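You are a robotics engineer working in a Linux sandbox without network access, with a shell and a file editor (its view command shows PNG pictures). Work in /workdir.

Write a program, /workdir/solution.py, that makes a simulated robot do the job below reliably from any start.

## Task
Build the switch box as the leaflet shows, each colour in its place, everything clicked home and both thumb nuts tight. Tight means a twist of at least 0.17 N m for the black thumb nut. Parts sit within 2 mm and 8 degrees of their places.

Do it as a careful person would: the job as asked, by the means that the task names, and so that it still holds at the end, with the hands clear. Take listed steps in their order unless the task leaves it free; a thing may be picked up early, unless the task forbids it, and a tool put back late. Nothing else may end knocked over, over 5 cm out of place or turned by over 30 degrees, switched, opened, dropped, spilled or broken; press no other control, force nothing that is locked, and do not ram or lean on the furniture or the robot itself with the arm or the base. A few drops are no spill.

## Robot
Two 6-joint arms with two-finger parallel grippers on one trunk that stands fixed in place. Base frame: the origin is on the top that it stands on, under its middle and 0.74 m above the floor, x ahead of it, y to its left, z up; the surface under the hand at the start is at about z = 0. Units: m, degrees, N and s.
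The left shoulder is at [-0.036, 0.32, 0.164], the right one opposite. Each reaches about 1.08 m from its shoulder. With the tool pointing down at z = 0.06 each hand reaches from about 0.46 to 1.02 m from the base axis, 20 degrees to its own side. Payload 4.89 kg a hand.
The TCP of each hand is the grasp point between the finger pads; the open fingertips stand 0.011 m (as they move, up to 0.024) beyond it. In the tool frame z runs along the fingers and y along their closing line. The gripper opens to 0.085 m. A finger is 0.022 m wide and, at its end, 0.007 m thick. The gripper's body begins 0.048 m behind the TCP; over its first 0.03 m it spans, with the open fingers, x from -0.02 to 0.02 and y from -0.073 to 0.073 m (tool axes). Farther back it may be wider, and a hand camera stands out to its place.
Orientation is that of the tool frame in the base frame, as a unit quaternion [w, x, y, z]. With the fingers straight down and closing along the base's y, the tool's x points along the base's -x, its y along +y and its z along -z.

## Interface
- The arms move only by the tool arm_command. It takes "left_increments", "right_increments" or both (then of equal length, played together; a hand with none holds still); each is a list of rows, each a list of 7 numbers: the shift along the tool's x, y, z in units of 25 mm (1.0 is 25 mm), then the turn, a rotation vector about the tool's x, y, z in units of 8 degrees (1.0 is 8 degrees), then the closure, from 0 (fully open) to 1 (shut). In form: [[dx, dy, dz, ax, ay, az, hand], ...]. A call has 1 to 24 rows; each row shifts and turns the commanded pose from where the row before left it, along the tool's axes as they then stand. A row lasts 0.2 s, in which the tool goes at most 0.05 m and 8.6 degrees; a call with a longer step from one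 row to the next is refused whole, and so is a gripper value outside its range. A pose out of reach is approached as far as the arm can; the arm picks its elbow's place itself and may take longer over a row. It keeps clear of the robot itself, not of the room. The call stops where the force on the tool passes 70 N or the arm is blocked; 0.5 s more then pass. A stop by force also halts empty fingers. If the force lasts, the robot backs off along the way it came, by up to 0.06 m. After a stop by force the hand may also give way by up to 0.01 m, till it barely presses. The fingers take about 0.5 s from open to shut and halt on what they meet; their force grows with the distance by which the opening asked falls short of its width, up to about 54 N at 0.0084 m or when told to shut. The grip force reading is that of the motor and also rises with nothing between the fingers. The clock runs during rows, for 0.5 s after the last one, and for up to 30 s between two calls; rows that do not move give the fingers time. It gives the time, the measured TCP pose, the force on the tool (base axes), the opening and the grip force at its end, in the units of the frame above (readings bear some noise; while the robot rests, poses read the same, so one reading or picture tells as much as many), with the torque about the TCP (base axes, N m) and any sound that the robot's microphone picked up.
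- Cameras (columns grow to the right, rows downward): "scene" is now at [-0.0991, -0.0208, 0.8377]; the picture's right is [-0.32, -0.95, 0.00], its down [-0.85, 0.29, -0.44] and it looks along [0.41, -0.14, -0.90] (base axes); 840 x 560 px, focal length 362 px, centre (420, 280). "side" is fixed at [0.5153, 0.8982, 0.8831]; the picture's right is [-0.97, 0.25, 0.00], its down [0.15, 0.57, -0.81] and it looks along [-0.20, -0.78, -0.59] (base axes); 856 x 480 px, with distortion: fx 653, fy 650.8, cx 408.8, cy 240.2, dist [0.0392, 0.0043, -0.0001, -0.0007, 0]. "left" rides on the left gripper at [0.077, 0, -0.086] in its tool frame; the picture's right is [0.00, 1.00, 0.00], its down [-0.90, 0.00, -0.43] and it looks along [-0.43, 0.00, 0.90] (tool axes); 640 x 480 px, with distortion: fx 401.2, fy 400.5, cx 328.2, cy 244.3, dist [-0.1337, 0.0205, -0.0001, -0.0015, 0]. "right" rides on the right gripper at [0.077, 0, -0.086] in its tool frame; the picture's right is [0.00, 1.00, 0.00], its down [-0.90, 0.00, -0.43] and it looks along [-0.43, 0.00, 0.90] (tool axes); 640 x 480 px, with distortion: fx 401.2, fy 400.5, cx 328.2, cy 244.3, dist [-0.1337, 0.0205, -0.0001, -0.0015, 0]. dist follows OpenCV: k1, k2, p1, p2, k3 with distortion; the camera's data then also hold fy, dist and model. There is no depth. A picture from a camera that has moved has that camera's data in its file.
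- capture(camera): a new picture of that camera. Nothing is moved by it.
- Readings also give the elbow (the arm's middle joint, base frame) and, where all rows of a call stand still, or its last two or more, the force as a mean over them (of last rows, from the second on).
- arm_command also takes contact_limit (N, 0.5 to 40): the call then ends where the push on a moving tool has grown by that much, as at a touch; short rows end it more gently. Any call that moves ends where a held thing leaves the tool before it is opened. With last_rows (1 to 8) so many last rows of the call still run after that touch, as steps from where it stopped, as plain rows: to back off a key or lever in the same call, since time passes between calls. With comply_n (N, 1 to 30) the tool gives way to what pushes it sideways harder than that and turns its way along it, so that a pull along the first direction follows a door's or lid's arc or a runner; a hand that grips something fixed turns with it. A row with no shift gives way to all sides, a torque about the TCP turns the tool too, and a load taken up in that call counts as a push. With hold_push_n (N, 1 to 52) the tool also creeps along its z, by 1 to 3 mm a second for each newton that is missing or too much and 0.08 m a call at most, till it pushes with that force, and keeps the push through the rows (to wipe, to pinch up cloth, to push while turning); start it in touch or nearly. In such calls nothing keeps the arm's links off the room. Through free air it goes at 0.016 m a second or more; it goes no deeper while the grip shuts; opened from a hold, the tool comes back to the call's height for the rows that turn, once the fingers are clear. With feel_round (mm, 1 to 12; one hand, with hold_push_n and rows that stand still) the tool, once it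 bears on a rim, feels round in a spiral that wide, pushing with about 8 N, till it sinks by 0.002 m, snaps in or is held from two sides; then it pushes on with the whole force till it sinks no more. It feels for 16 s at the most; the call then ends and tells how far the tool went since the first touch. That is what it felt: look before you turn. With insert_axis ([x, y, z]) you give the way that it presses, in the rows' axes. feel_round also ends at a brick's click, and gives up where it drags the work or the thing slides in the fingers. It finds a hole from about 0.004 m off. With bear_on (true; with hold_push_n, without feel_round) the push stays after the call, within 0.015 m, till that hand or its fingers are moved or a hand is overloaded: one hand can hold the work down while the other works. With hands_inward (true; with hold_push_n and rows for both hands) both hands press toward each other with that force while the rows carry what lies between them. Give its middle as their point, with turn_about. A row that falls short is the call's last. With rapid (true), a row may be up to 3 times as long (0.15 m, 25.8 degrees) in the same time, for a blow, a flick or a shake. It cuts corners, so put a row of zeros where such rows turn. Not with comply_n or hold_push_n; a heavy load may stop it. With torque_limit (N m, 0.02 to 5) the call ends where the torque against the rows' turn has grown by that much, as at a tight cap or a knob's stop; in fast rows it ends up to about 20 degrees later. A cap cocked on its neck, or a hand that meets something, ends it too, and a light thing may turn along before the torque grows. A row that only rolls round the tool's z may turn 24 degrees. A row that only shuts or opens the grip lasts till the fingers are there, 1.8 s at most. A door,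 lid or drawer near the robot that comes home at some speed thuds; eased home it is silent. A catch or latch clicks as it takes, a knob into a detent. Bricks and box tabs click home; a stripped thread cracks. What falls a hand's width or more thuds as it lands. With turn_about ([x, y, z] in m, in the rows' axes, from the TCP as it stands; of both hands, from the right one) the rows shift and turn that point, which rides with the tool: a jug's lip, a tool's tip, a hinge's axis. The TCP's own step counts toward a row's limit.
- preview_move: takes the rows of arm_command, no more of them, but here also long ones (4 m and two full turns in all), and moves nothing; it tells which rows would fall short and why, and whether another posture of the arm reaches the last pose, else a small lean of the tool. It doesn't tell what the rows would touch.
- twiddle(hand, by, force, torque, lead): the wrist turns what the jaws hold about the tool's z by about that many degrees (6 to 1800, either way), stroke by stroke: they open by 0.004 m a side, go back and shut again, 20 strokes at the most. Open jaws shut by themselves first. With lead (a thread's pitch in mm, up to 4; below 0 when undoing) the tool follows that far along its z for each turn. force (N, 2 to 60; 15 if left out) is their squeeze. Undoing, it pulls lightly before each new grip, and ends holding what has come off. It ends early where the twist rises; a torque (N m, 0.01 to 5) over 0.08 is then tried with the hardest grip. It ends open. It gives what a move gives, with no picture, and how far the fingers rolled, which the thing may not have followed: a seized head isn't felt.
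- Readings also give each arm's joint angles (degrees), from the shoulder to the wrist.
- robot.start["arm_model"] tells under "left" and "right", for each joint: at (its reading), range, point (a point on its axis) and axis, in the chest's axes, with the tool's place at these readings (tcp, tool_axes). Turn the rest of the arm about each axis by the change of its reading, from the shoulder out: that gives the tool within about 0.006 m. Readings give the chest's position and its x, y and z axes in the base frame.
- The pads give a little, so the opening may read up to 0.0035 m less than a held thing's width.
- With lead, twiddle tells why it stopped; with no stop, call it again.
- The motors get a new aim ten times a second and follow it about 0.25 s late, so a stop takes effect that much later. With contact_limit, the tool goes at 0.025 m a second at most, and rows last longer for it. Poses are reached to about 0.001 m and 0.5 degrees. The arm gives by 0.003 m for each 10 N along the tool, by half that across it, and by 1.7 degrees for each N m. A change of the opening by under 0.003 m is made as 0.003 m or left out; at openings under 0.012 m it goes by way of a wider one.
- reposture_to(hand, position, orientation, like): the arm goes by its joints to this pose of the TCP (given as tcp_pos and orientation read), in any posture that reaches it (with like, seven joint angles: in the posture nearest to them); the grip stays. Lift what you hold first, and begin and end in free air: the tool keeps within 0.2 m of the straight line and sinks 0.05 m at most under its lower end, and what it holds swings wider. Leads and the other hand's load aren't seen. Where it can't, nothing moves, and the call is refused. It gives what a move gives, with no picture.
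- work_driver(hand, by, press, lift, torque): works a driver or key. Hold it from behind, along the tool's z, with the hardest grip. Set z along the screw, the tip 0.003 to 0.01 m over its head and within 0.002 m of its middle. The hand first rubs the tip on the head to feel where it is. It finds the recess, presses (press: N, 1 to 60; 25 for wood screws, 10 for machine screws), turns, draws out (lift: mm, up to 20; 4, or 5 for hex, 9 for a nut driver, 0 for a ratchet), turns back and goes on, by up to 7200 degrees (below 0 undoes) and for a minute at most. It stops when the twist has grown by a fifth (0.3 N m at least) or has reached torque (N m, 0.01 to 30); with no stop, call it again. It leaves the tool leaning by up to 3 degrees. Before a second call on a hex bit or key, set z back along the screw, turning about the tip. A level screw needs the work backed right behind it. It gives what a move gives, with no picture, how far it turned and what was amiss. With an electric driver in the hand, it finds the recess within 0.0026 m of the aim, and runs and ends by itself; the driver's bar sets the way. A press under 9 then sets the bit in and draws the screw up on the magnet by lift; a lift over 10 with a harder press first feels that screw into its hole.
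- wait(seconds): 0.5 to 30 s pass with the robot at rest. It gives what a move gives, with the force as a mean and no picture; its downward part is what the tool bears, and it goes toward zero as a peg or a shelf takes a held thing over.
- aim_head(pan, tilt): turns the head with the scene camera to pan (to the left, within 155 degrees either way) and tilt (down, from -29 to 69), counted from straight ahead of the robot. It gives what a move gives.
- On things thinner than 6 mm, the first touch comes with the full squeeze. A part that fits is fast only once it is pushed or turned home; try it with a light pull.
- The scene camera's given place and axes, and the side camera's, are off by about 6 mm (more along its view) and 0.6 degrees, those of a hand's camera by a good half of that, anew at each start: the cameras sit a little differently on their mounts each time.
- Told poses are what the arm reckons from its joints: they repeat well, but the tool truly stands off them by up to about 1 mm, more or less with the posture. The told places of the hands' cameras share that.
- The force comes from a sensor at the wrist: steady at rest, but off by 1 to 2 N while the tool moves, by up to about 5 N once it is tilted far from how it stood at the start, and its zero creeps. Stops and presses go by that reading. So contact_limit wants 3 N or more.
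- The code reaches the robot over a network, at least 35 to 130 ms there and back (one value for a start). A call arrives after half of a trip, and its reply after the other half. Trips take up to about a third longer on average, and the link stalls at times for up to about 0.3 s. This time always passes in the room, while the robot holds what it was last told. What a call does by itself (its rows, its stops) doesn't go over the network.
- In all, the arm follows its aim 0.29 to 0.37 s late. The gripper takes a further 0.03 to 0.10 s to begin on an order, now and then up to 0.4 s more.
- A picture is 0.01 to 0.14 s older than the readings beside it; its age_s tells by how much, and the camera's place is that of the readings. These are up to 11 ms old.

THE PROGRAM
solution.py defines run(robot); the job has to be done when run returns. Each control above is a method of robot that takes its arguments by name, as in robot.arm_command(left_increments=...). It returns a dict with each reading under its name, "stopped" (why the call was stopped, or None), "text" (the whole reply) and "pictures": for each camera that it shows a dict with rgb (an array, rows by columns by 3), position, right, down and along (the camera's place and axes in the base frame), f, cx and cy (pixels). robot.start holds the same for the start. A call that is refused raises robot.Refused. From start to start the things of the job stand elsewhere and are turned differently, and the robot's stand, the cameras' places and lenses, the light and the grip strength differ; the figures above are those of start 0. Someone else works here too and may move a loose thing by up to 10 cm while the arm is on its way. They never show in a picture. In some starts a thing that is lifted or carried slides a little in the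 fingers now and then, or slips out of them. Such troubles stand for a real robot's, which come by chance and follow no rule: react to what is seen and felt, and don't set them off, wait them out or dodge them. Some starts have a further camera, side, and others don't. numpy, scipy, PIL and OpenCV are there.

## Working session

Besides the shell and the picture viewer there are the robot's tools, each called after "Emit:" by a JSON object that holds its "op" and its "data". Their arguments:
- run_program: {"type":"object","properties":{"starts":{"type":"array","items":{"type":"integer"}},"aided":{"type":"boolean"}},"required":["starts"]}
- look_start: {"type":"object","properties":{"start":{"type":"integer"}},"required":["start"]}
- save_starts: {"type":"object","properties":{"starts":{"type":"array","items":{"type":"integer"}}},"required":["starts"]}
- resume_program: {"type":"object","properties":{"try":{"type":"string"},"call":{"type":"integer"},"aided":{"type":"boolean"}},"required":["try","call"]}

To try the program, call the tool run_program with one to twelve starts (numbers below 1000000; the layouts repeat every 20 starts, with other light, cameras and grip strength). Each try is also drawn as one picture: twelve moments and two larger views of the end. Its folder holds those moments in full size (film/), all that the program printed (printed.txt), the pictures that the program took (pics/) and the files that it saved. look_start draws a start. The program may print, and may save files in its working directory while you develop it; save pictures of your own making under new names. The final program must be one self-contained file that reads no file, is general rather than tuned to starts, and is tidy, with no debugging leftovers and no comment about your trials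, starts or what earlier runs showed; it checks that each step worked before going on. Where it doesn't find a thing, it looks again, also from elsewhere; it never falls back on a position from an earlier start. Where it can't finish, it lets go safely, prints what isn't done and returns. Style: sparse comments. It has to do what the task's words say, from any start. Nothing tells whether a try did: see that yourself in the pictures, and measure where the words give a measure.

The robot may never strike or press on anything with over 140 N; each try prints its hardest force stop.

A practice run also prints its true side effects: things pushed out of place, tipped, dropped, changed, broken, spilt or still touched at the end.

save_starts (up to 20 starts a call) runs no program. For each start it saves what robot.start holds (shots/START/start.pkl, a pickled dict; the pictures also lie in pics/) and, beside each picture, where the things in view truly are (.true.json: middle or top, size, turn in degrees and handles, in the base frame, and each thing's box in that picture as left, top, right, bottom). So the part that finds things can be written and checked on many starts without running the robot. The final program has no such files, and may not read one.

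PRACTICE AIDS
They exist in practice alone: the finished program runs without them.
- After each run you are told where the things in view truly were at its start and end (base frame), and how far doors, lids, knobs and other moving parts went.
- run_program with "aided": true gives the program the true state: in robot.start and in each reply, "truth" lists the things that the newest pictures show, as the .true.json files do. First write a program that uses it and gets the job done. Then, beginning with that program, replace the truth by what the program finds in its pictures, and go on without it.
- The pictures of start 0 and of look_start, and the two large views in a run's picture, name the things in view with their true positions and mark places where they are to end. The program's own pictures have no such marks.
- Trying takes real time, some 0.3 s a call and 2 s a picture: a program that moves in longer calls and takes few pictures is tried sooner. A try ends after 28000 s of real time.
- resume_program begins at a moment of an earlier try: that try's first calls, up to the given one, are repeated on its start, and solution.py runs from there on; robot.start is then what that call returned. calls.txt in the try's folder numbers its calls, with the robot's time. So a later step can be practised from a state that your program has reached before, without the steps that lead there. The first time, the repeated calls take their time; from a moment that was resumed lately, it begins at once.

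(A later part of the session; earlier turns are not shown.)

View /workdir/tmp/scene_0.png

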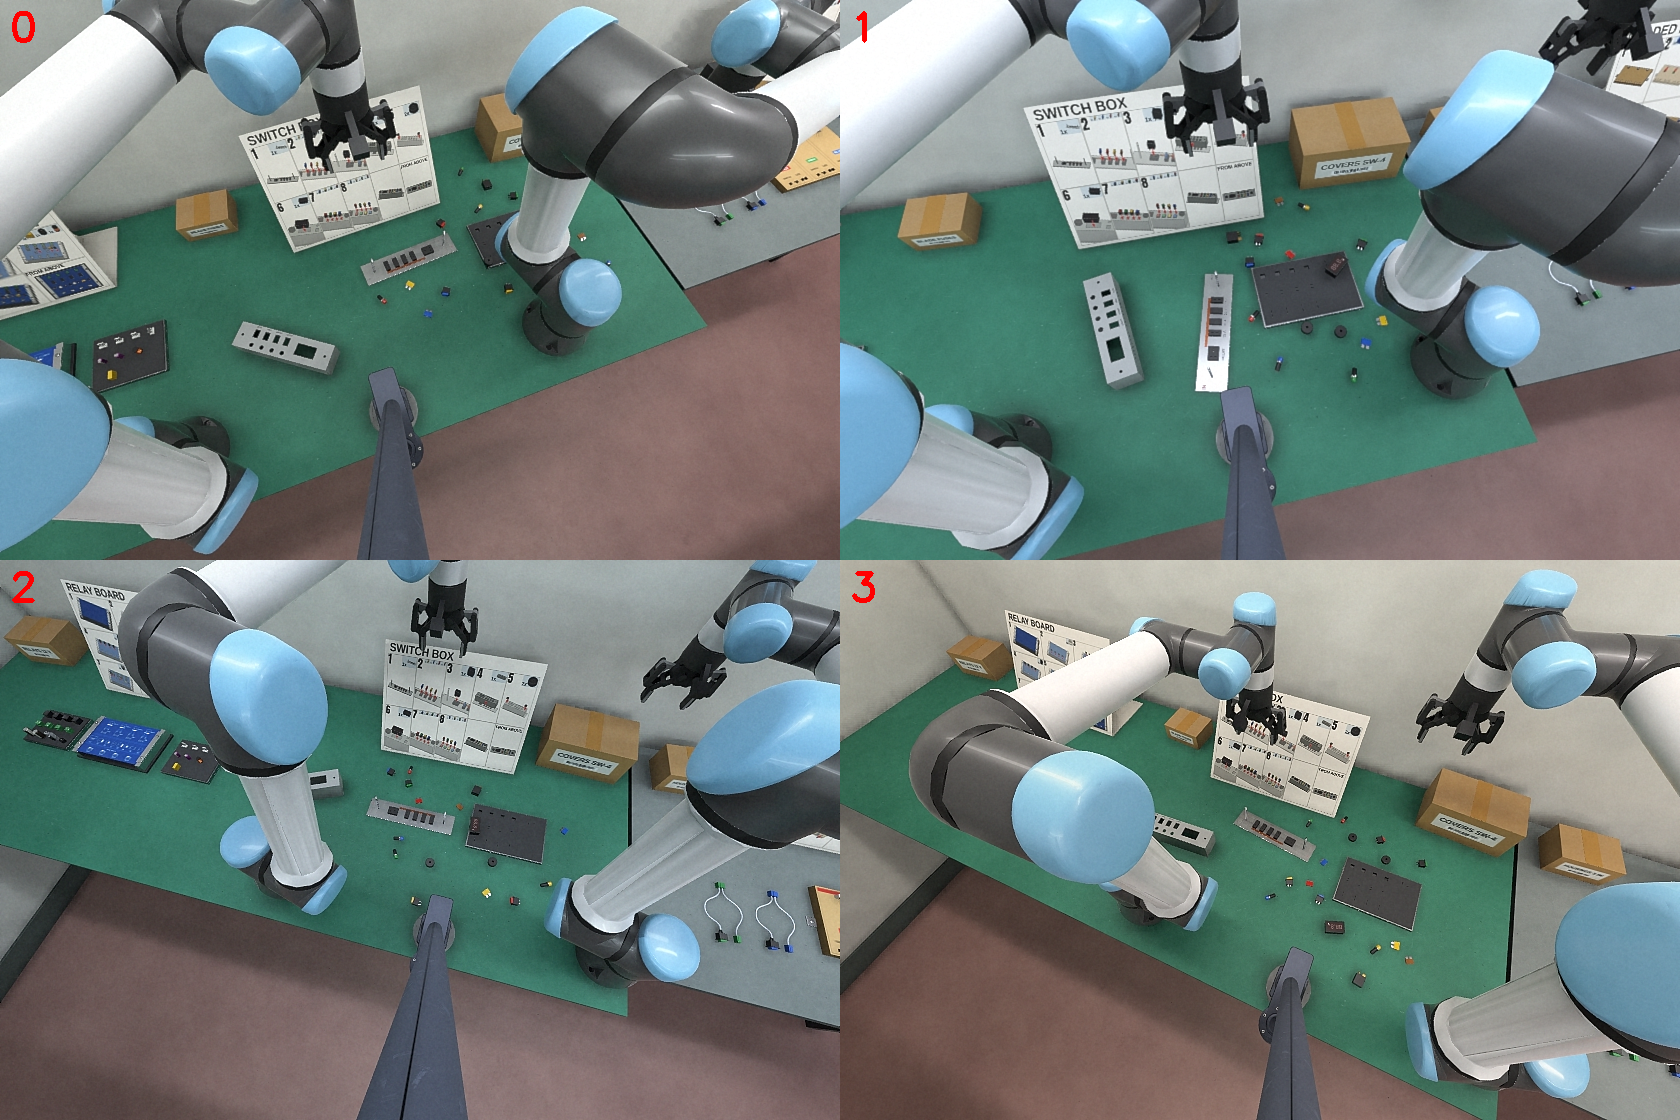

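View /workdir/tmp/scene_4.png

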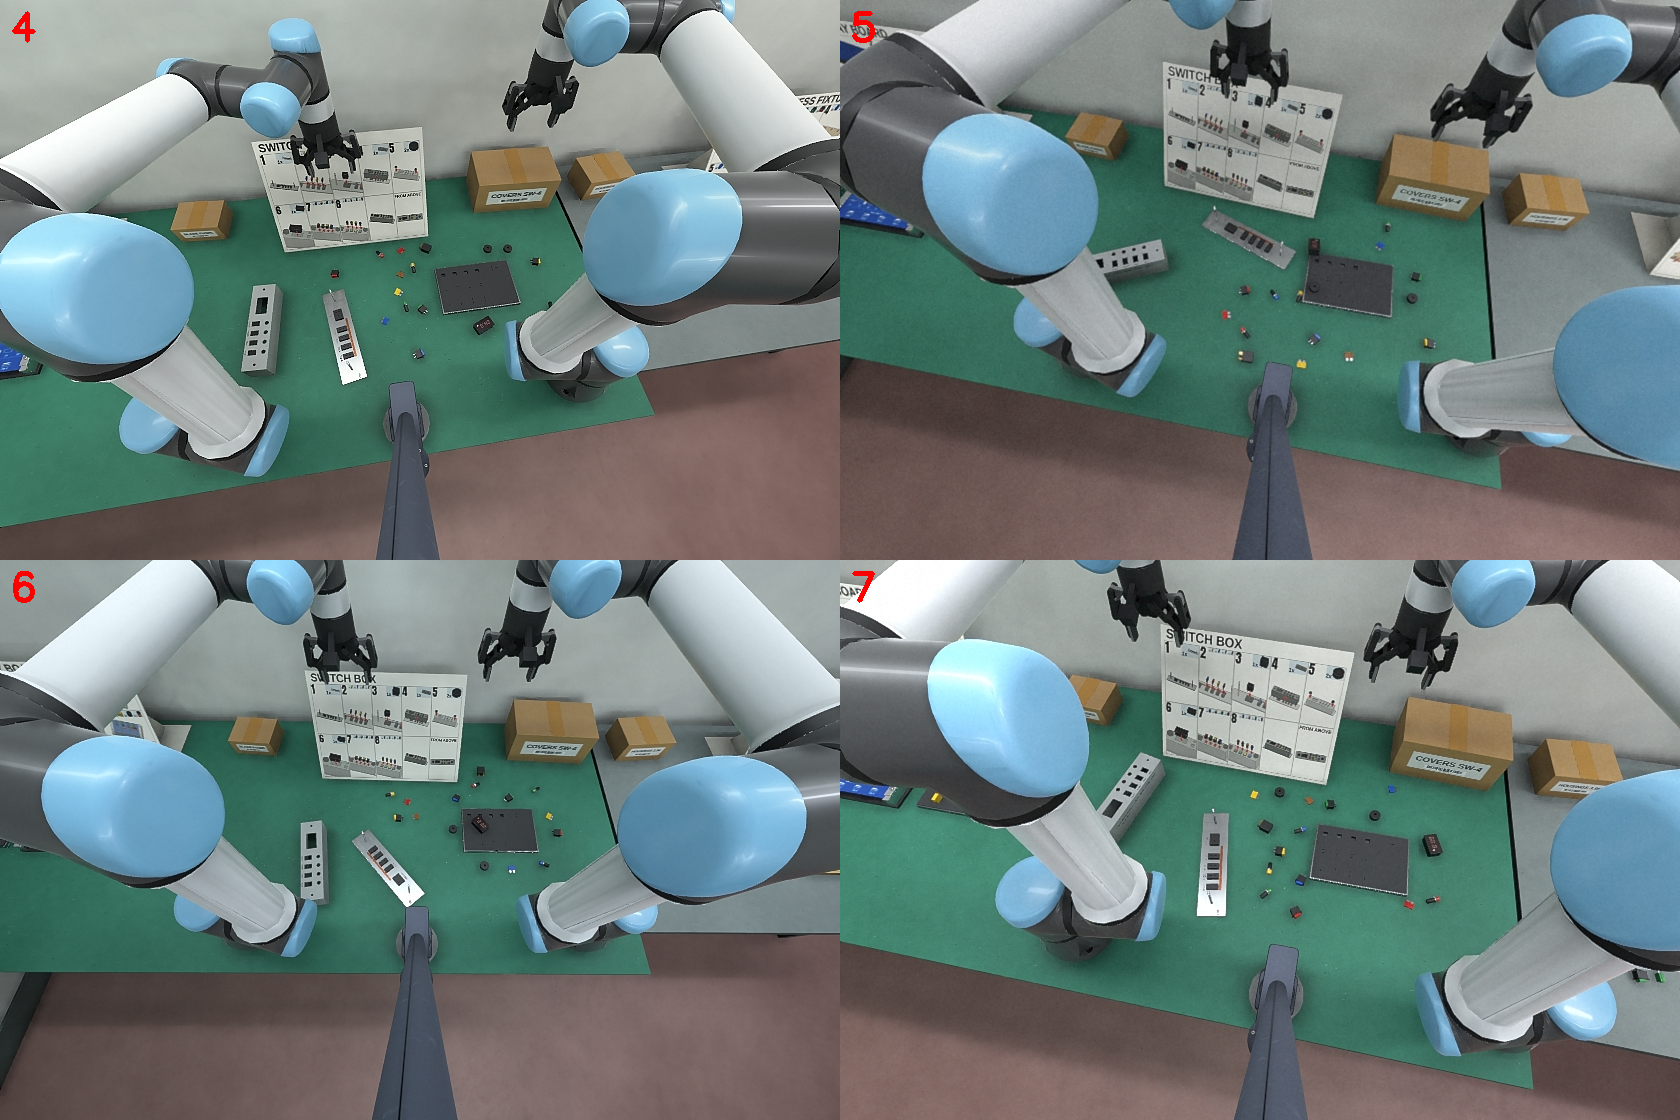

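View /workdir/tmp/scene_12.png

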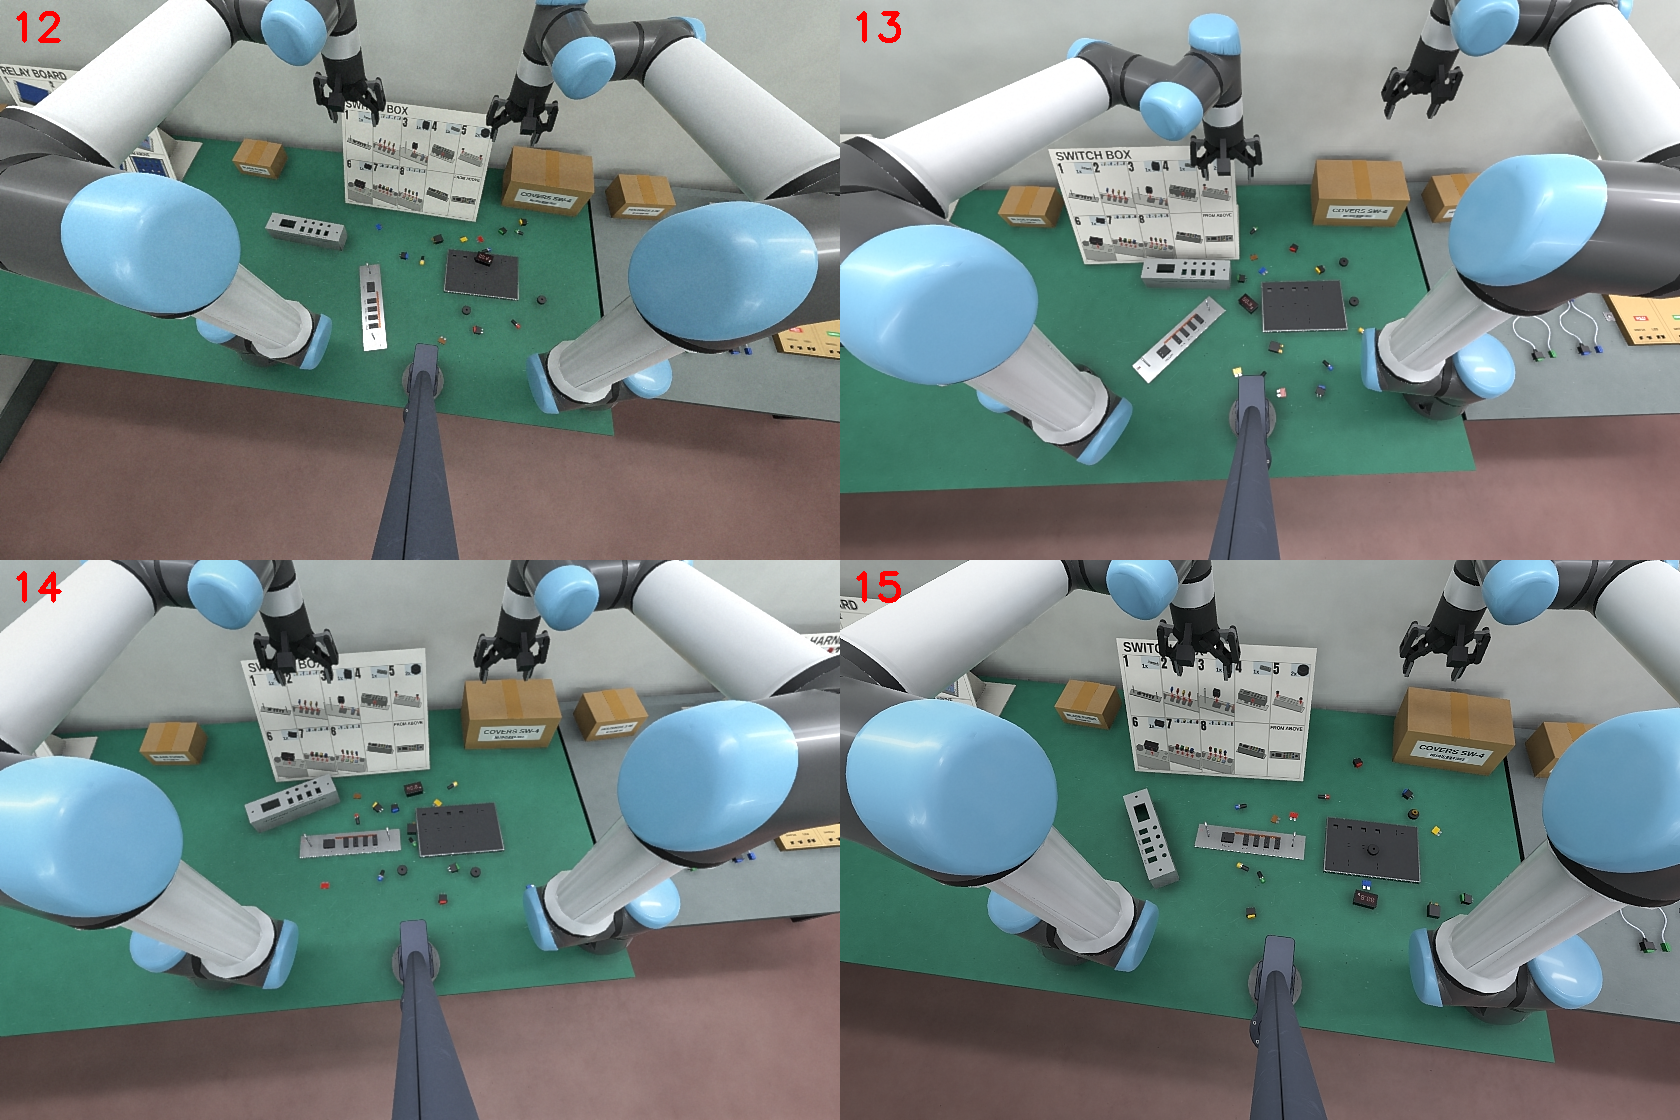

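Emit:
{"op": "look_start", "data": {"start": 14}}

```text
clock: 0.0
left_tcp_pos: [0.5321, 0.178, 0.3139]
left_orientation: [0.0, 0.0, 1.0, 0.0]
left_wrist_force: [0.0, 0.0, 0.0]
left_moment: [0.0, 0.0, 0.0]
left_grip_width: 0.0851
left_finger_force: 0.1
left_joint angles: [12.5, 3.0, 0.0, 91.7, 94.7, 90.0, 12.5]
left_elbow: [0.081, 0.4079, 0.588]
right_tcp_pos: [0.5453, -0.2402, 0.2782]
right_orientation: [0.0, 0.0, 1.0, 0.0]
right_wrist_force: [0.0, 0.0, 0.0]
right_moment: [0.0, 0.0, 0.0]
right_grip_width: 0.0851
right_finger_force: 0.1
right_joint angles: [5.3, 1.9, 0.0, 98.2, 100.1, 90.0, 5.3]
right_elbow: [0.0729, -0.4119, 0.5888]
chest position: [0.0, 0.0, 0.164]
chest axes: [[1.0, -0.0002, 0.0], [0.0002, 1.0, 0.0], [0.0, 0.0, 1.0]]
head pan, tilt: [-5.3, 64.5]
pictures: runs/002_start14/pics/000_scene.png, runs/002_start14/pics/000_right.png, runs/002_start14/pics/000_left.png, runs/002_start14/pics/000_side.png
```

```bash
cd /workdir; mkdir -p dev; cat > dev/base0.py <<'EOF'
import numpy as np, cv2, pickle, os, sys, time
from scipy.spatial.transform import Rotation as Rot

def unit(v):
    v=np.asarray(v,float); return v/np.linalg.norm(v)
def quat_R(q): return Rot.from_quat([q[1],q[2],q[3],q[0]]).as_matrix()
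def R_quat(R):
    q=Rot.from_matrix(R).as_quat(); return [q[3],q[0],q[1],q[2]]
def rot(axis,deg): return Rot.from_rotvec(unit(axis)*np.radians(deg)).as_matrix()
DOWN=np.diag([-1.,1,-1])
def down(yaw=0,pitch=0):
    # pitch>0: fingers point ahead (away from camera side)
    return rot([0,0,1],yaw)@rot([0,1,0],-pitch)@DOWN
CAM=np.array([0.077,0,-0.086]); CAM_ALONG=unit([-0.43,0,0.903])

class Bot:
    def __init__(s,robot):
        s.r=robot; s.last=robot.start; s.clo={'left':0.,'right':0.}
    def pose(s,h):
        return np.array(s.last[h+'_tcp_pos']),quat_R(s.last[h+'_orientation'])
    def rows(s,p0,R0,p1,R1,c,step=0.04,turn=7.5):
        rv=Rot.from_matrix(R0.T@R1).as_rotvec()
        n=max(1,int(np.ceil(max(np.linalg.norm(p1-p0)/step,np.degrees(np.linalg.norm(rv))/turn))))
        out=[];R=R0
        for i in range(n):
            d=R.T@(p1-p0)/n
            out.append([*(d/0.025),*(np.degrees(rv)/n/8),c])
            R=R@Rot.from_rotvec(rv/n).as_matrix()
        return [[float(x) for x in r] for r in out]
    def cmd(s,h,rows,**kw):
        for i in range(0,len(rows),24):
            s.last=s.r.arm_command(**{h+'_increments':rows[i:i+24]},**kw)
            if s.last['stopped']: print('STOP',s.last['stopped']); break
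        return s.last
    def move(s,h,p,R=None,c=None,step=0.04,turn=7.5,**kw):
        p0,R0=s.pose(h)
        if R is None: R=R0
        if c is not None: s.clo[h]=c
        return s.cmd(h,s.rows(p0,R0,np.asarray(p,float),R,s.clo[h],step,turn),**kw)
    def look(s,h,target,dist,R):
        p=np.asarray(target)-R@(CAM_ALONG*dist+CAM)
        return s.move(h,p,R)
EOF
cat dev/base0.py > solution.py; cat >> solution.py <<'EOF'
def run(robot):
    b=Bot(robot)
    print(os.getcwd(), os.listdir('.'), os.path.exists('/workdir/dev'), sys.version)
    print([a for a in dir(robot) if not a.startswith('_')])
    print(robot.start.get('truth'))
    t=time.time()
    r=b.move('left',[0.40,0.3,0.3],down(0,0))
    print(r['text']); print(r.keys(), r['pictures'].keys(), time.time()-t)
    for y in (0.32,0.2,0.08):
        for x,z in ((0.52,0.06),(0.58,0.15)):
            r=b.look('left',[x,y,z],0.27,down(0,20))
            t=time.time()
            r=robot.capture(camera='left')
            print(r['text'],time.time()-t)
    print(r.keys())
EOF
```

```text
(no output)
```

Emit:
{"op": "run_program", "data": {"starts": [14], "aided": true}}

```text
start 14: the program ran to its end; ended at 11 s after 13 calls; force stops 0; side effects: none; picture: runs/003_start14/film.png
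truly, at the start (base frame, m): steel chassis middle [0.305, 0.14, 0.036], turned -90.0 degrees; grey cover middle [0.419, 0.279, 0.028], turned -70.0 degrees; brown blade fuse middle [0.446, 0.12, 0.002], turned -12.0 degrees; red blade fuse middle [0.202, 0.201, 0.002], turned -5.0 degrees; yellow blade fuse middle [0.402, -0.089, 0.002], turned 131.0 degrees; plug-in relay middle [0.333, -0.016, 0.008], turned -94.0 degrees; black thumb nut middle [0.199, -0.16, 0.008], turned -56.0 degrees; black thumb nut middle [0.219, 0.015, 0.008], turned 175.0 degrees; panel voltmeter middle [0.446, -0.03, 0.011], turned -78.0 degrees; red rocker switch middle [0.142, -0.075, 0.007], turned -5.0 degrees; green rocker switch middle [0.215, -0.109, 0.007], turned 102.0 degrees; yellow rocker switch middle [0.4, 0.067, 0.007], turned -135.0 degrees; blue rocker switch middle [0.397, 0.023, 0.007], turned 7.0 degrees; red pilot lamp middle [0.371, 0.122, 0.006], turned -172.0 degrees; green pilot lamp middle [0.293, -0.016, 0.006], turned 27.0 degrees; yellow pilot lamp middle [0.453, -0.136, 0.006], turned 117.0 degrees
truly, at the end (base frame, m): steel chassis middle [0.305, 0.14, 0.036], turned -90.0 degrees; grey cover middle [0.419, 0.279, 0.028], turned -70.0 degrees; brown blade fuse middle [0.446, 0.12, 0.002], turned -12.0 degrees; red blade fuse middle [0.202, 0.201, 0.002], turned -5.0 degrees; yellow blade fuse middle [0.402, -0.089, 0.002], turned 131.0 degrees; plug-in relay middle [0.333, -0.016, 0.008], turned -94.0 degrees; black thumb nut middle [0.199, -0.16, 0.008], turned -56.0 degrees; black thumb nut middle [0.219, 0.015, 0.008], turned 175.0 degrees; panel voltmeter middle [0.446, -0.03, 0.011], turned -78.0 degrees; red rocker switch middle [0.142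, -0.075, 0.007], turned -5.0 degrees; green rocker switch middle [0.215, -0.109, 0.007], turned 102.0 degrees; yellow rocker switch middle [0.4, 0.067, 0.007], turned -135.0 degrees; blue rocker switch middle [0.397, 0.023, 0.007], turned 7.0 degrees; red pilot lamp middle [0.371, 0.122, 0.006], turned -172.0 degrees; green pilot lamp middle [0.293, -0.016, 0.006], turned 27.0 degrees; yellow pilot lamp middle [0.453, -0.136, 0.006], turned 117.0 degrees
015, 0.021, 0.028], 'yaw': -5.0, 'tilt': 84, 'foot_top_z': [-0.002, 0.016]}, {'name': 'green rocker switch', 'centre': [0.215, -0.109, 0.007], 'size': [0.015, 0.021, 0.028], 'yaw': 102.0, 'tilt': 84, 'foot_top_z': [-0.002, 0.016]}, {'name': 'yellow rocker switch', 'centre': [0.4, 0.067, 0.007], 'size': [0.015, 0.021, 0.028], 'yaw': -135.0, 'tilt': 84, 'foot_top_z': [-0.002, 0.016]}, {'name': 'blue rocker switch', 'centre': [0.397, 0.023, 0.007], 'size': [0.015, 0.021, 0.028], 'yaw': 7.0, 'tilt': 84, 'foot_top_z': [-0.002, 0.016]}, {'name': 'red pilot lamp', 'centre': [0.371, 0.122, 0.006], 'size': [0.013, 0.013, 0.028], 'yaw': -172.0, 'tilt': 84, 'foot_top_z': [-0.002, 0.014]}, {'name': 'green pilot lamp', 'centre': [0.293, -0.016, 0.006], 'size': [0.013, 0.013, 0.028], 'yaw': 27.0, 'tilt': 84, 'foot_top_z': [-0.002, 0.014]}, {'name': 'yellow pilot lamp', 'centre': [0.453, -0.136, 0.006], 'size': [0.013, 0.013, 0.028], 'yaw': 117.0, 'tilt': 84, 'foot_top_z': [-0.002, 0.014]}]
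clock: 1.8
left_tcp_pos: [0.3994, 0.2993, 0.2998]
left_orientation: [0.002, 0.0, 1.0, -0.002]
left_wrist_force: [-0.1, -0.3, 0.2]
left_moment: [0.05, -0.01, 0.02]
left_grip_width: 0.0851
left_finger_force: 0.0
left_joint angles: [-2.4, -21.8, 0.0, 114.3, 92.6, 89.8, -2.4]
left_elbow: [-0.0981, 0.4061, 0.559]
right_tcp_pos: [0.5453, -0.2402, 0.2782]
right_orientation: [0.0, 0.0, 1.0, 0.0]
right_wrist_force: [-0.1, 0.2, -0.3]
right_moment: [-0.03, -0.02, 0.0]
right_grip_width: 0.0851
right_finger_force: 0.1
right_joint angles: [5.3, 1.9, 0.0, 98.2, 100.1, 90.0, 5.3]
right_elbow: [0.0729, -0.4119, 0.5888]
left joints allow a turn about the tool's z of: [170.0, -170.0]
chest position: [0.0, 0.0, 0.164]
chest axes: [[1.0, 0.0001, 0.0], [-0.0001, 1.0, 0.0], [0.0, 0.0, 1.0]]
head pan, tilt: [-5.3, 64.5]
dict_keys(['stopped', 'text', 'clock', 'left_tcp_pos', 'left_orientation', 'left_wrist_force', 'left_moment', 'left_grip_width', 'left_finger_force', 'left_joint angles', 'left_elbow', 'right_tcp_pos', 'right_orientation', 'right_wrist_force', 'right_moment', 'right_grip_width', 'right_finger_force', 'right_joint angles', 'right_elbow', "left joints allow a turn about the tool's z of", 'chest position', 'chest axes', 'head pan, tilt', 'truth', 'pictures']) dict_keys([]) 1.0321924686431885
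taken 0.8004353046417236
taken 0.6205935478210449
taken 0.67995285987854
taken 0.575951099395752
taken 0.6552550792694092
taken 0.669236421585083
dict_keys(['stopped', 'text', 'taken', 'truth', 'pictures'])
```

```bash
cd /workdir; ls -R runs/003_start14; head -c 600 runs/003_start14/printed.txt; echo; cat runs/003_start14/calls.txt | cut -c1-200; cat runs/003_start14/pics/*left.json | head -c 1500
```

```text
runs/003_start14:
calls.txt
film
film.png
pics
printed.txt
solution.py

runs/003_start14/film:
00_0s.png
01_0s.png
02_0s.png
03_6s.png
04_6s.png
05_6s.png
06_6s.png
07_6s.png
08_6s.png
09_11s.png
10_11s.png
11_11s.png

runs/003_start14/pics:
000_left.json
000_left.png
000_right.json
000_right.png
000_scene.json
000_scene.png
000_side.json
000_side.png
003_left.json
003_left.png
005_left.json
005_left.png
008_left.json
008_left.png
010_left.json
010_left.png
012_left.json
012_left.png
014_left.json
014_left.png
/workdir/runs/003_start14 ['.link', 'solution.py', 'printed.txt', 'pics'] True 3.13.15 (main, Aug  5 2026, 12:25:43) [GCC 15.3.0]
['Refused', 'start']
[{'name': 'steel chassis', 'centre': [0.305, 0.14, 0.036], 'size': [0.25, 0.06, 0.072], 'yaw': -90.0, 'tilt': 0, 'foot_top_z': [0.0, 0.072]}, {'name': 'grey cover', 'centre': [0.419, 0.279, 0.028], 'size': [0.22, 0.056, 0.056], 'yaw': -70.0, 'tilt': 0, 'foot_top_z': [0.0, 0.056]}, {'name': 'brown blade fuse', 'centre': [0.446, 0.12, 0.002], 'size': [0.005, 0.019, 0.019], 'yaw': -12.0, 'tilt': 87, 'foot_top_z': [-0.001, 0.005]}, {'name': 'red bla
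1 1.8 s arm_command
2 3.1 s arm_command
3 3.2 s capture
4 4.5 s arm_command
5 4.6 s capture
6 6.3 s arm_command
7 6.4 s capture
8 7.8 s arm_command
9 7.9 s capture
10 9.6 s arm_command
11 9.7 s capture
12 11.0 s arm_command
13 11.1 s capture
{"position": [0.4554, 0.1782, 0.3996], "right": [-0.0, 1.0, -0.0012], "down": [0.9025, 0.0005, 0.4306], "along": [0.4306, -0.001, -0.9025], "f": 401.2, "cx": 328.2, "cy": 244.3, "fy": 400.5, "dist": [-0.1337, 0.0205, -0.0001, -0.0015, 0], "model": "radial", "age_s": 0.07}{"position": [0.3284, 0.3211, 0.2497], "right": [0.0004, 1.0, 0.0039], "down": [0.7029, -0.0031, 0.7113], "along": [0.7113, 0.0025, -0.7029], "f": 401.2, "cx": 328.2, "cy": 244.3, "fy": 400.5, "dist": [-0.1337, 0.0205, -0.0001, -0.0015, 0], "model": "radial", "age_s": 0.089}{"position": [0.3881, 0.3194, 0.3391], "right": [0.0007, 1.0, 0.0044], "down": [0.7039, -0.0036, 0.7103], "along": [0.7103, 0.0026, -0.7039], "f": 401.2, "cx": 328.2, "cy": 244.3, "fy": 400.5, "dist": [-0.1337, 0.0205, -0.0001, -0.0015, 0], "model": "radial", "age_s": 0.082}{"position": [0.3286, 0.2002, 0.2498], "right": [-0.0007, 1.0, -0.0037], "down": [0.7027, 0.0031, 0.7115], "along": [0.7115, -0.0021, -0.7027], "f": 401.2, "cx": 328.2, "cy": 244.3, "fy": 400.5, "dist": [-0.1337, 0.0205, -0.0001, -0.0015, 0], "model": "radial", "age_s": 0.074}{"position": [0.3873, 0.2007, 0.3398], "right": [-0.0006, 1.0, -0.0042], "down": [0.6975, 0.0033, 0.7165], "along": [0.7165, -0.0025, -0.6975], "f": 401.2, "cx": 328.2, "cy": 244.3, "fy": 400.5, "dist": [-0.1337, 0.0205, -0.0001, -0.0015, 0], "model": "radial", "age_s": 0.078}{"position": [0.3279, 0.0801, 0.2491], "right": [0.005, 1.0, 0.0032], "down": [0.7024, -0.0058, 0.7118], "along": [0.7118, -
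```

```bash
cd /workdir; cat > dev/mont.py <<'EOF'
import sys, cv2, numpy as np
# usage: mont.py out cols scale [flip] [crop=x0,y0,x1,y1] files...
a=sys.argv[1:]; out,cols,sc=a[0],int(a[1]),float(a[2]); fs=a[3:]
flip=False; crop=None
while fs[0]=='flip' or fs[0].startswith('crop='):
    if fs[0]=='flip': flip=True
    else: crop=[int(x) for x in fs[0][5:].split(',')]
    fs=fs[1:]
ims=[]
for f in fs:
    im=cv2.imread(f)
    if crop: im=im[crop[1]:crop[3],crop[0]:crop[2]]
    if flip: im=im[::-1,::-1]
    im=cv2.resize(im,None,fx=sc,fy=sc,interpolation=cv2.INTER_CUBIC if sc>1 else cv2.INTER_AREA)
    cv2.putText(im,f.split('/')[-1][:-4],(3,14),0,0.5,(255,0,255),1)
    ims.append(im)
H=max(i.shape[0] for i in ims);W=max(i.shape[1] for i in ims)
ims=[cv2.copyMakeBorder(i,0,H-i.shape[0],0,W-i.shape[1],0) for i in ims]
while len(ims)%cols: ims.append(np.zeros_like(ims[0]))
cv2.imwrite(out,np.vstack([np.hstack(ims[i:i+cols]) for i in range(0,len(ims),cols)]))
EOF
P=runs/003_start14/pics; python3 dev/mont.py tmp/m.png 3 1 flip $P/005_left.png $P/010_left.png $P/014_left.png $P/003_left.png $P/008_left.png $P/012_left.png
```

```text
(no output)
```

View /workdir/tmp/m.png

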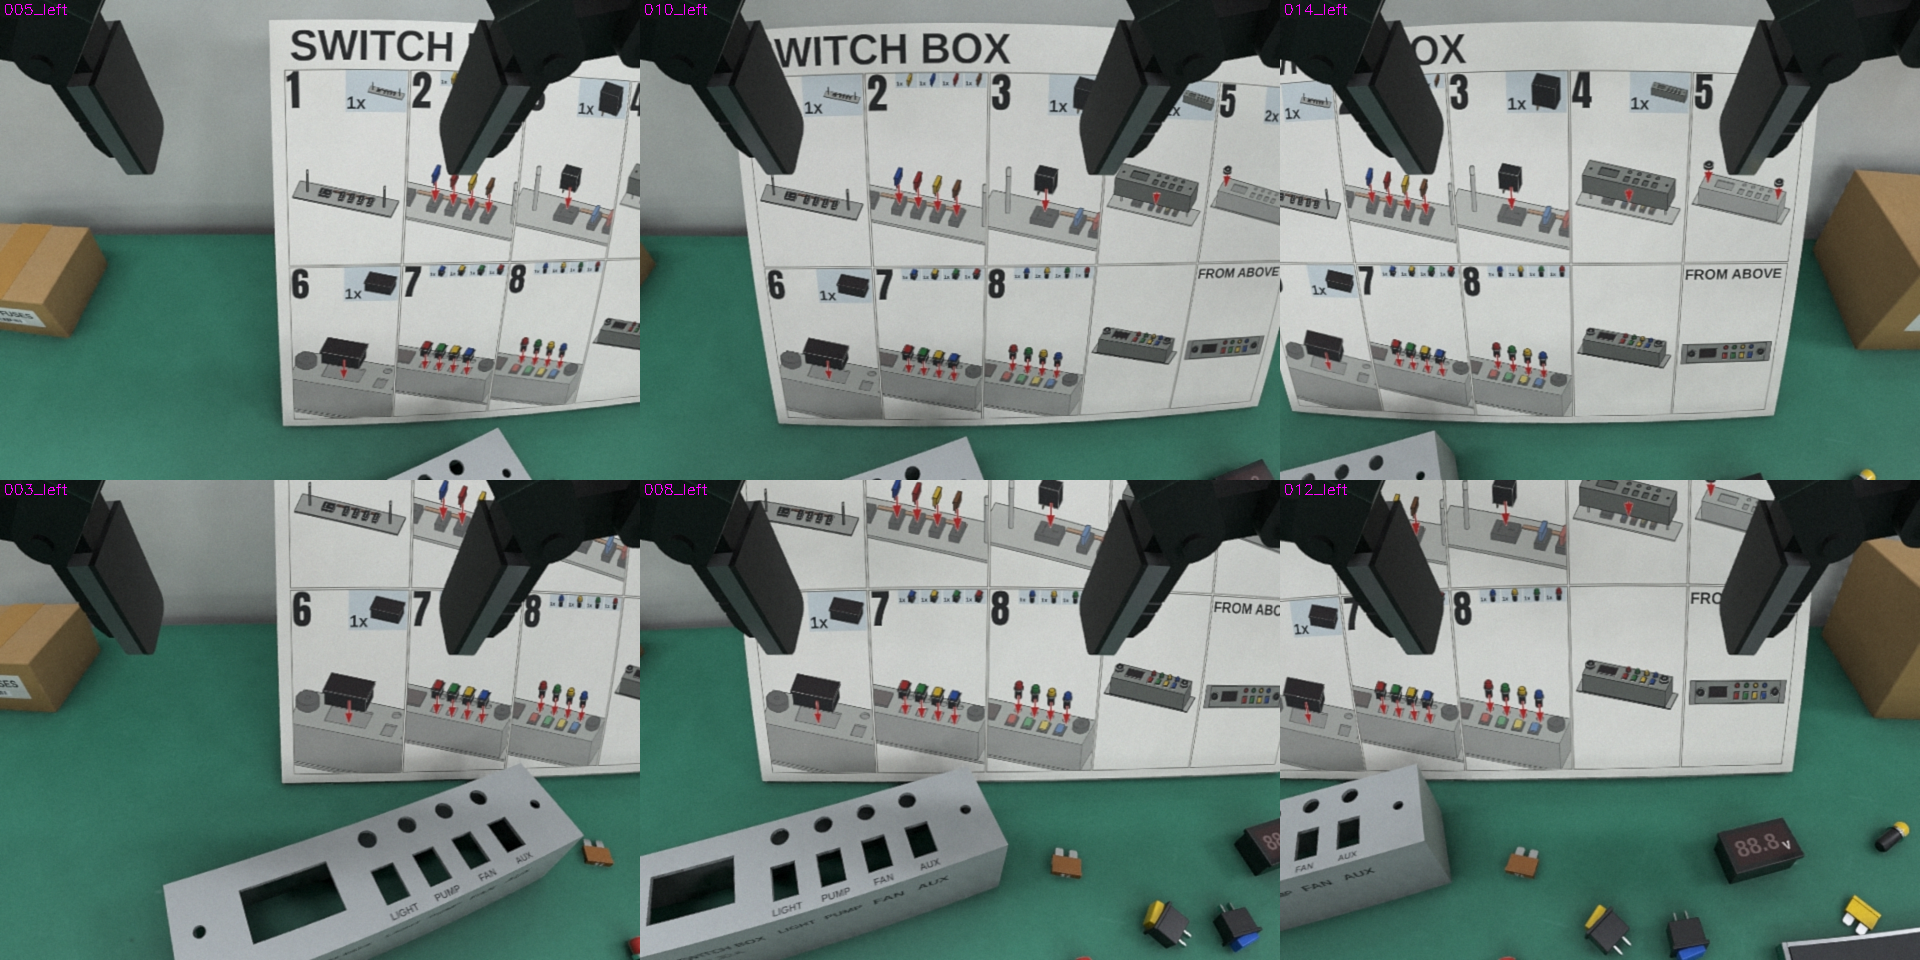

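```bash
cd /workdir; python3 dev/mont.py tmp/m.png 4 0.75 flip $(for i in 0 1 2 3 4 5 6 7 8 9 10 11 12 13 14 15 16 17 18 19; do echo shots/$i/pics/000_left.png; done)
```

```text
(no output)
```

View /workdir/tmp/m.png

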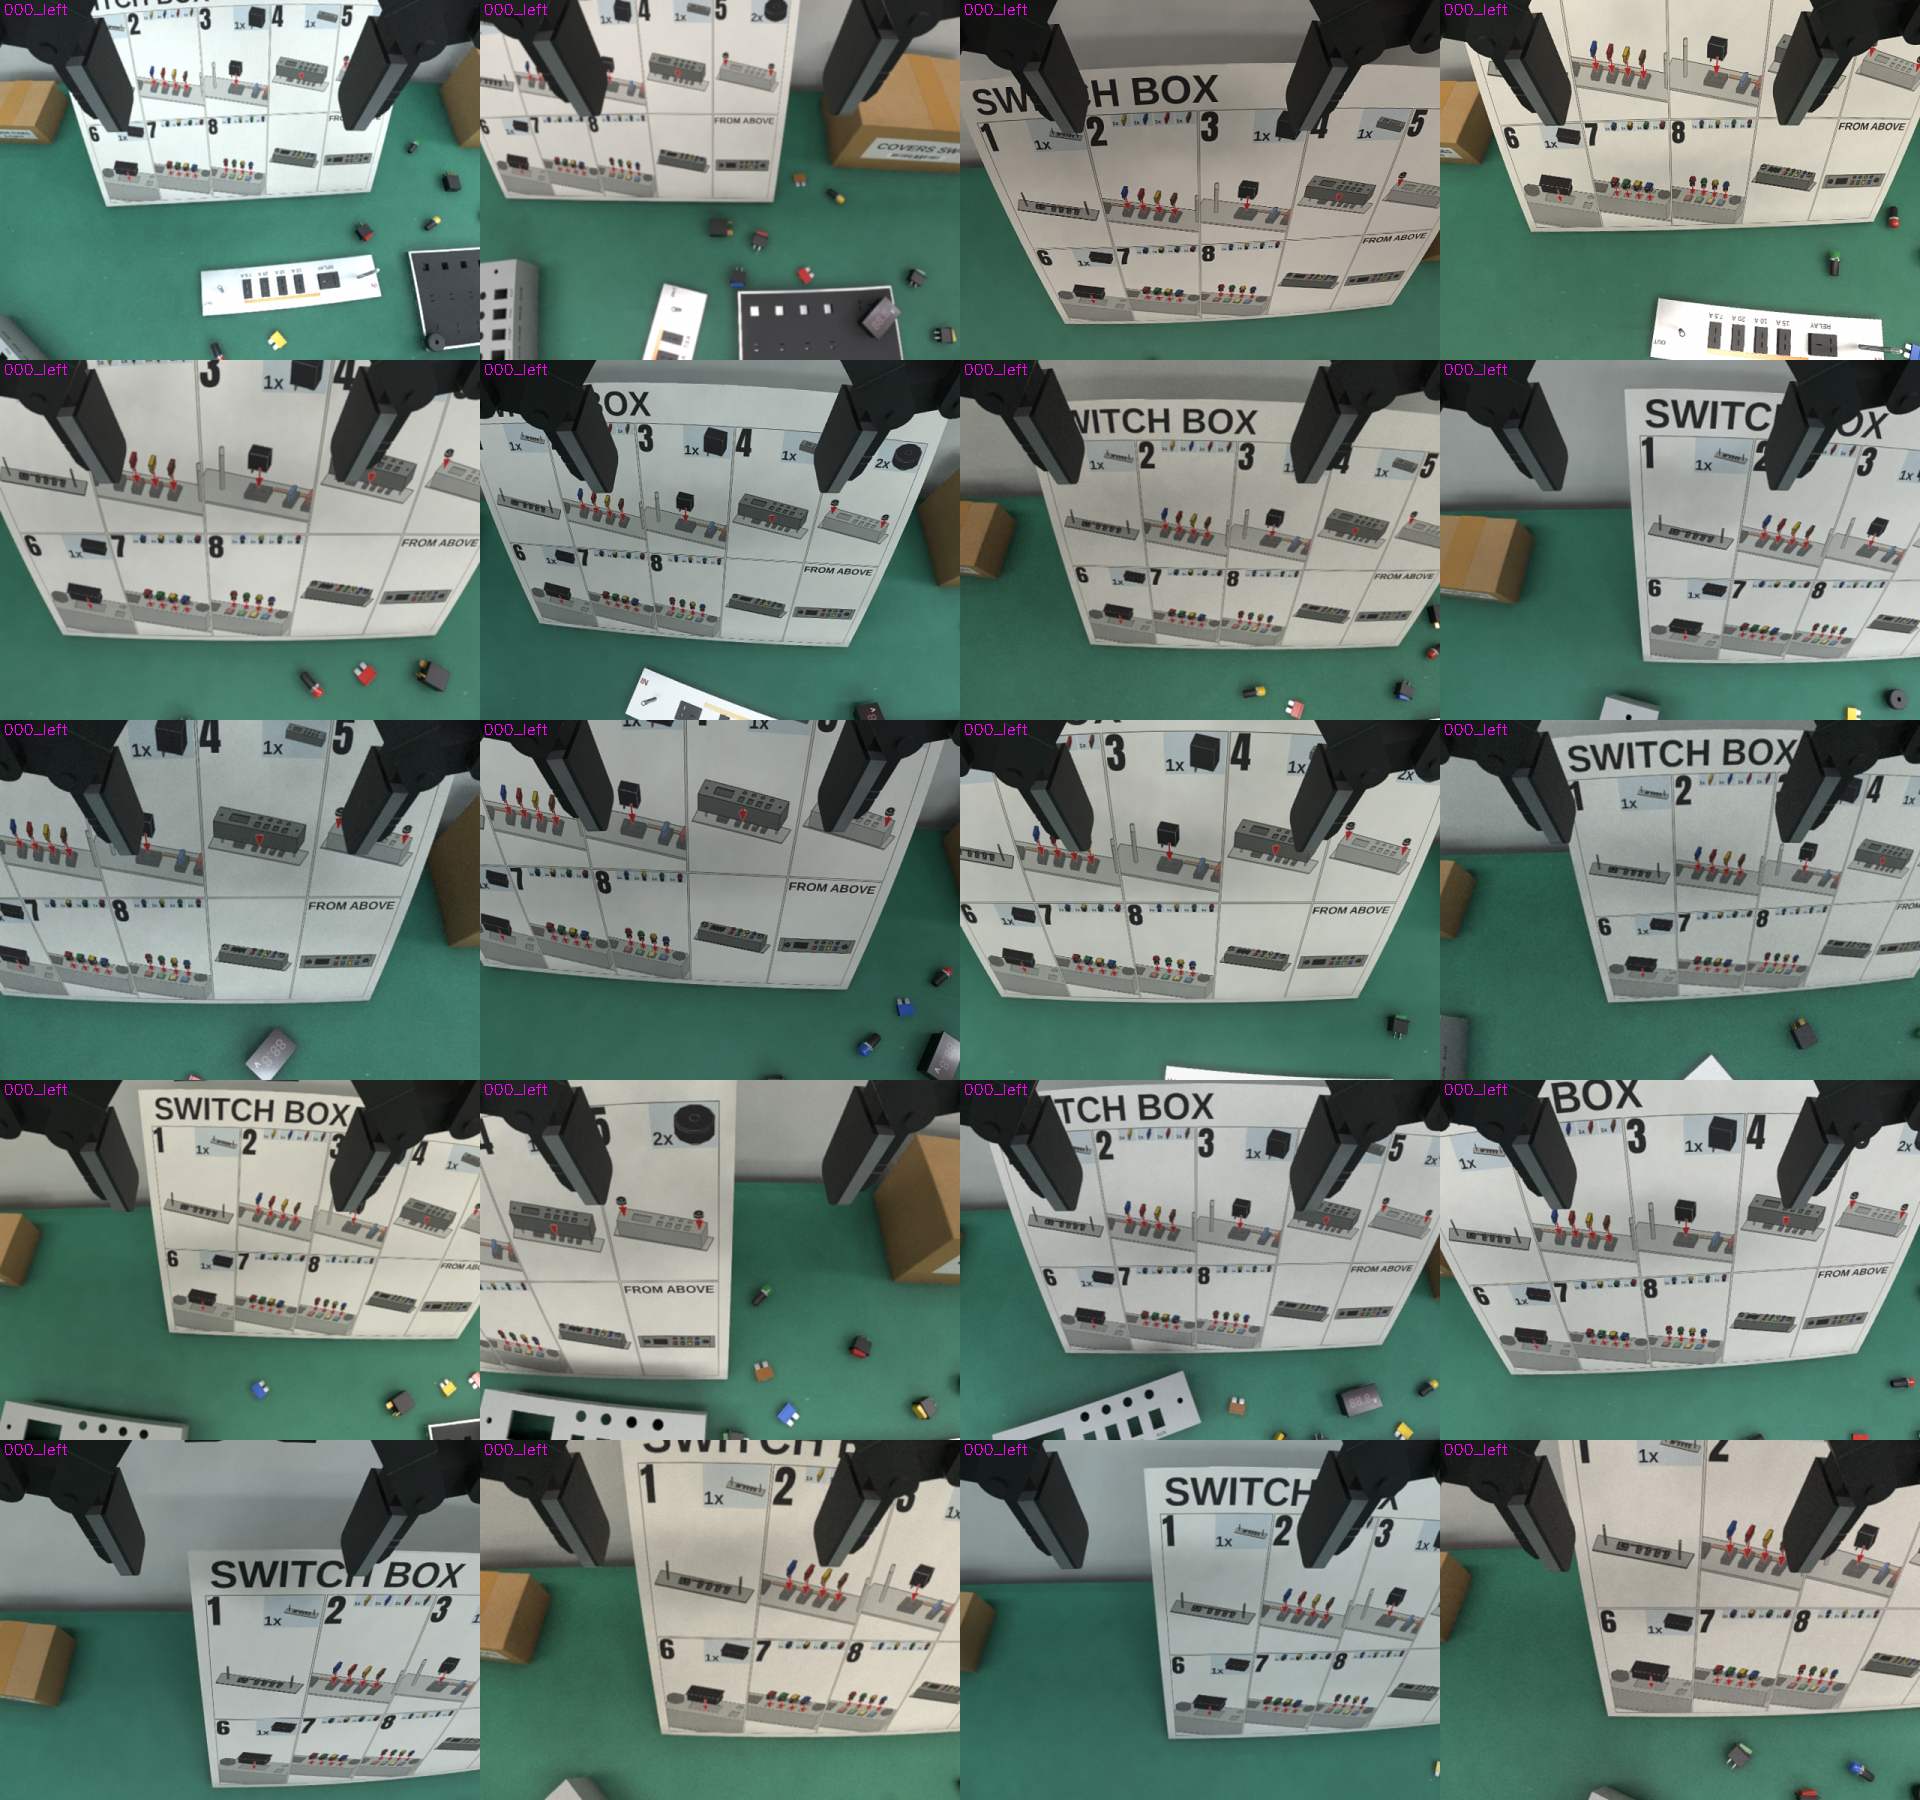

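```bash
cd /workdir; cat > dev/cam.py <<'EOF'
import json, numpy as np, cv2
class Cam:
    def __init__(s,d,rgb=None):
        s.p=np.array(d['position'],float)
        R=np.array([d['right'],d['down'],d['along']],float).T
        u,_,vt=np.linalg.svd(R); s.R=u@vt
        s.K=np.array([[d['f'],0,d['cx']],[0,d.get('fy',d['f']),d['cy']],[0,0,1.]])
        s.dist=np.array(d.get('dist',[0]*5),float); s.rgb=rgb
    @staticmethod
    def load(path):
        path=path.replace('.png','')
        return Cam(json.load(open(path+'.json')),cv2.imread(path+'.png')[:,:,::-1].copy())
    def proj(s,P):
        P=np.asarray(P,float); q=(P.reshape(-1,3)-s.p)@s.R
        uv=cv2.projectPoints(q,np.zeros(3),np.zeros(3),s.K,s.dist)[0].reshape(P.shape[:-1]+(2,))
        return uv
    def ray(s,uv):
        uv=np.asarray(uv,float)
        n=cv2.undistortPointsIter(uv.reshape(-1,1,2),s.K,s.dist,None,None,(3,30,1e-9)).reshape(-1,2)
        d=np.c_[n,np.ones(len(n))]@s.R.T
        return (d/np.linalg.norm(d,axis=1)[:,None]).reshape(uv.shape[:-1]+(3,))
    def at(s,uv,z):
        d=s.ray(uv); return s.p+d*((z-s.p[2])/d[...,2])[...,None]
    def ortho(s,o,ex,ey,w,h,res):
        # o centre; ex picture right; ey picture down
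        u=(np.arange(int(w/res))+.5)*res-w/2; v=(np.arange(int(h/res))+.5)*res-h/2
        P=np.array(o)+u[None,:,None]*np.array(ex)+v[:,None,None]*np.array(ey)
        q=(P-s.p)@s.R; x=q[...,0]/q[...,2]; y=q[...,1]/q[...,2]; r2=x*x+y*y
        k1,k2,p1,p2,k3=s.dist; f=1+k1*r2+k2*r2*r2+k3*r2**3
        X=x*f+2*p1*x*y+p2*(r2+2*x*x); Y=y*f+p1*(r2+2*y*y)+2*p2*x*y
        return cv2.remap(s.rgb,(X*s.K[0,0]+s.K[0,2]).astype('f4'),(Y*s.K[1,1]+s.K[1,2]).astype('f4'),cv2.INTER_CUBIC)
def tri(cs,uvs):
    A=np.zeros((3,3));b=np.zeros(3)
    for c,uv in zip(cs,uvs):
        d=c.ray(uv);M=np.eye(3)-np.outer(d,d);A+=M;b+=M@c.p
    return np.linalg.solve(A,b)
EOF
python3 - <<'EOF'
import sys; sys.path.insert(0,'/workdir/dev')
from cam import *
P='/workdir/runs/003_start14/pics/'
c5,c10,c14,c3=[Cam.load(P+f'{i:03d}_left') for i in (5,10,14,3)]
F=lambda x,y:(639-x,479-y)
print(tri([c5,c10],[F(283,425),F(779-640,423)]))
print(tri([c5,c3],[F(283,425),F(282,782-480)]))
print(tri([c5,c10],[F(285,70),F(749-640,78)]))
print(tri([c5,c10],[F(403,266),F(870-640,267)]))
print(tri([c14,c10],[F(1573-1280,264),F(1098-640,263)]))
print(tri([c14,c10],[F(1773-1280,415),F(1257-640,406)]))
print(tri([c14,c10],[F(1570-1280,71),F(1108-640,75)]))
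EOF
```

```text
[0.50398618 0.34364138 0.00488998]
[0.50334383 0.34339439 0.00685301]
[0.6428277  0.33639784 0.23728069]
[0.56971079 0.25622685 0.12935232]
[0.57812229 0.09274593 0.12475645]
[ 0.5114644  -0.0767185   0.00400872]
[0.64752908 0.09483977 0.23680323]
```

```bash
cd /workdir; cat dev/base0.py > solution.py; cat >> solution.py <<'EOF'
def run(robot):
    b=Bot(robot)
    h='left'
    b.move(h,[0.40,0.3,0.3],down(0,30))
    for y in (0.297,0.215,0.134,0.052,-0.03):
        b.look(h,[0.597,y,0.155],0.15,down(0,34.6)); robot.capture(camera=h)
    for y in (-0.03,0.052,0.134,0.215,0.297):
        b.look(h,[0.534,y,0.05],0.15,down(0,28)); robot.capture(camera=h)
    b.move(h,[0.35,0.2,0.25],down(0,-25.4))
    for y in (0.22,0.14,0.06):
        b.look(h,[0.305,y,0.0],0.22,down(0,-25.4)); robot.capture(camera=h)
    for y in (0.06,0.14,0.22):
        b.look(h,[0.305,y,0.02],0.22,down(0,15)); robot.capture(camera=h)
    b.look(h,[0.305,0.14,0.0],0.15,down(0,0)); robot.capture(camera=h)
    b.move(h,[0.35,0.2,0.25],down(20,-25.4))
    for s in (-0.06,0,0.06):
        b.look(h,[0.419-0.342*s,0.279+0.94*s,0.056],0.18,down(20,-25.4)); robot.capture(camera=h)
    b.look(h,[0.419,0.279,0.04],0.22,down(20,20)); robot.capture(camera=h)
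    b.move(h,[0.35,0.1,0.25],down(0,0))
    for p in ([0.446,0.12],[0.4,0.067],[0.397,0.023],[0.446,-0.03],[0.333,-0.016],[0.293,-0.016],[0.219,0.015]):
        b.look(h,[*p,0.005],0.17,down(0,-25.4)); robot.capture(camera=h)
        b.look(h,[*p,0.005],0.16,down(0,10)); robot.capture(camera=h)
    b.move(h,[0.35,-0.1,0.2],down(0,0))
    b.look(h,[0.31,-0.14,0.01],0.22,down(0,-25.4)); robot.capture(camera=h)
    print(b.last['text'])
EOF
```

```text
(no output)
```

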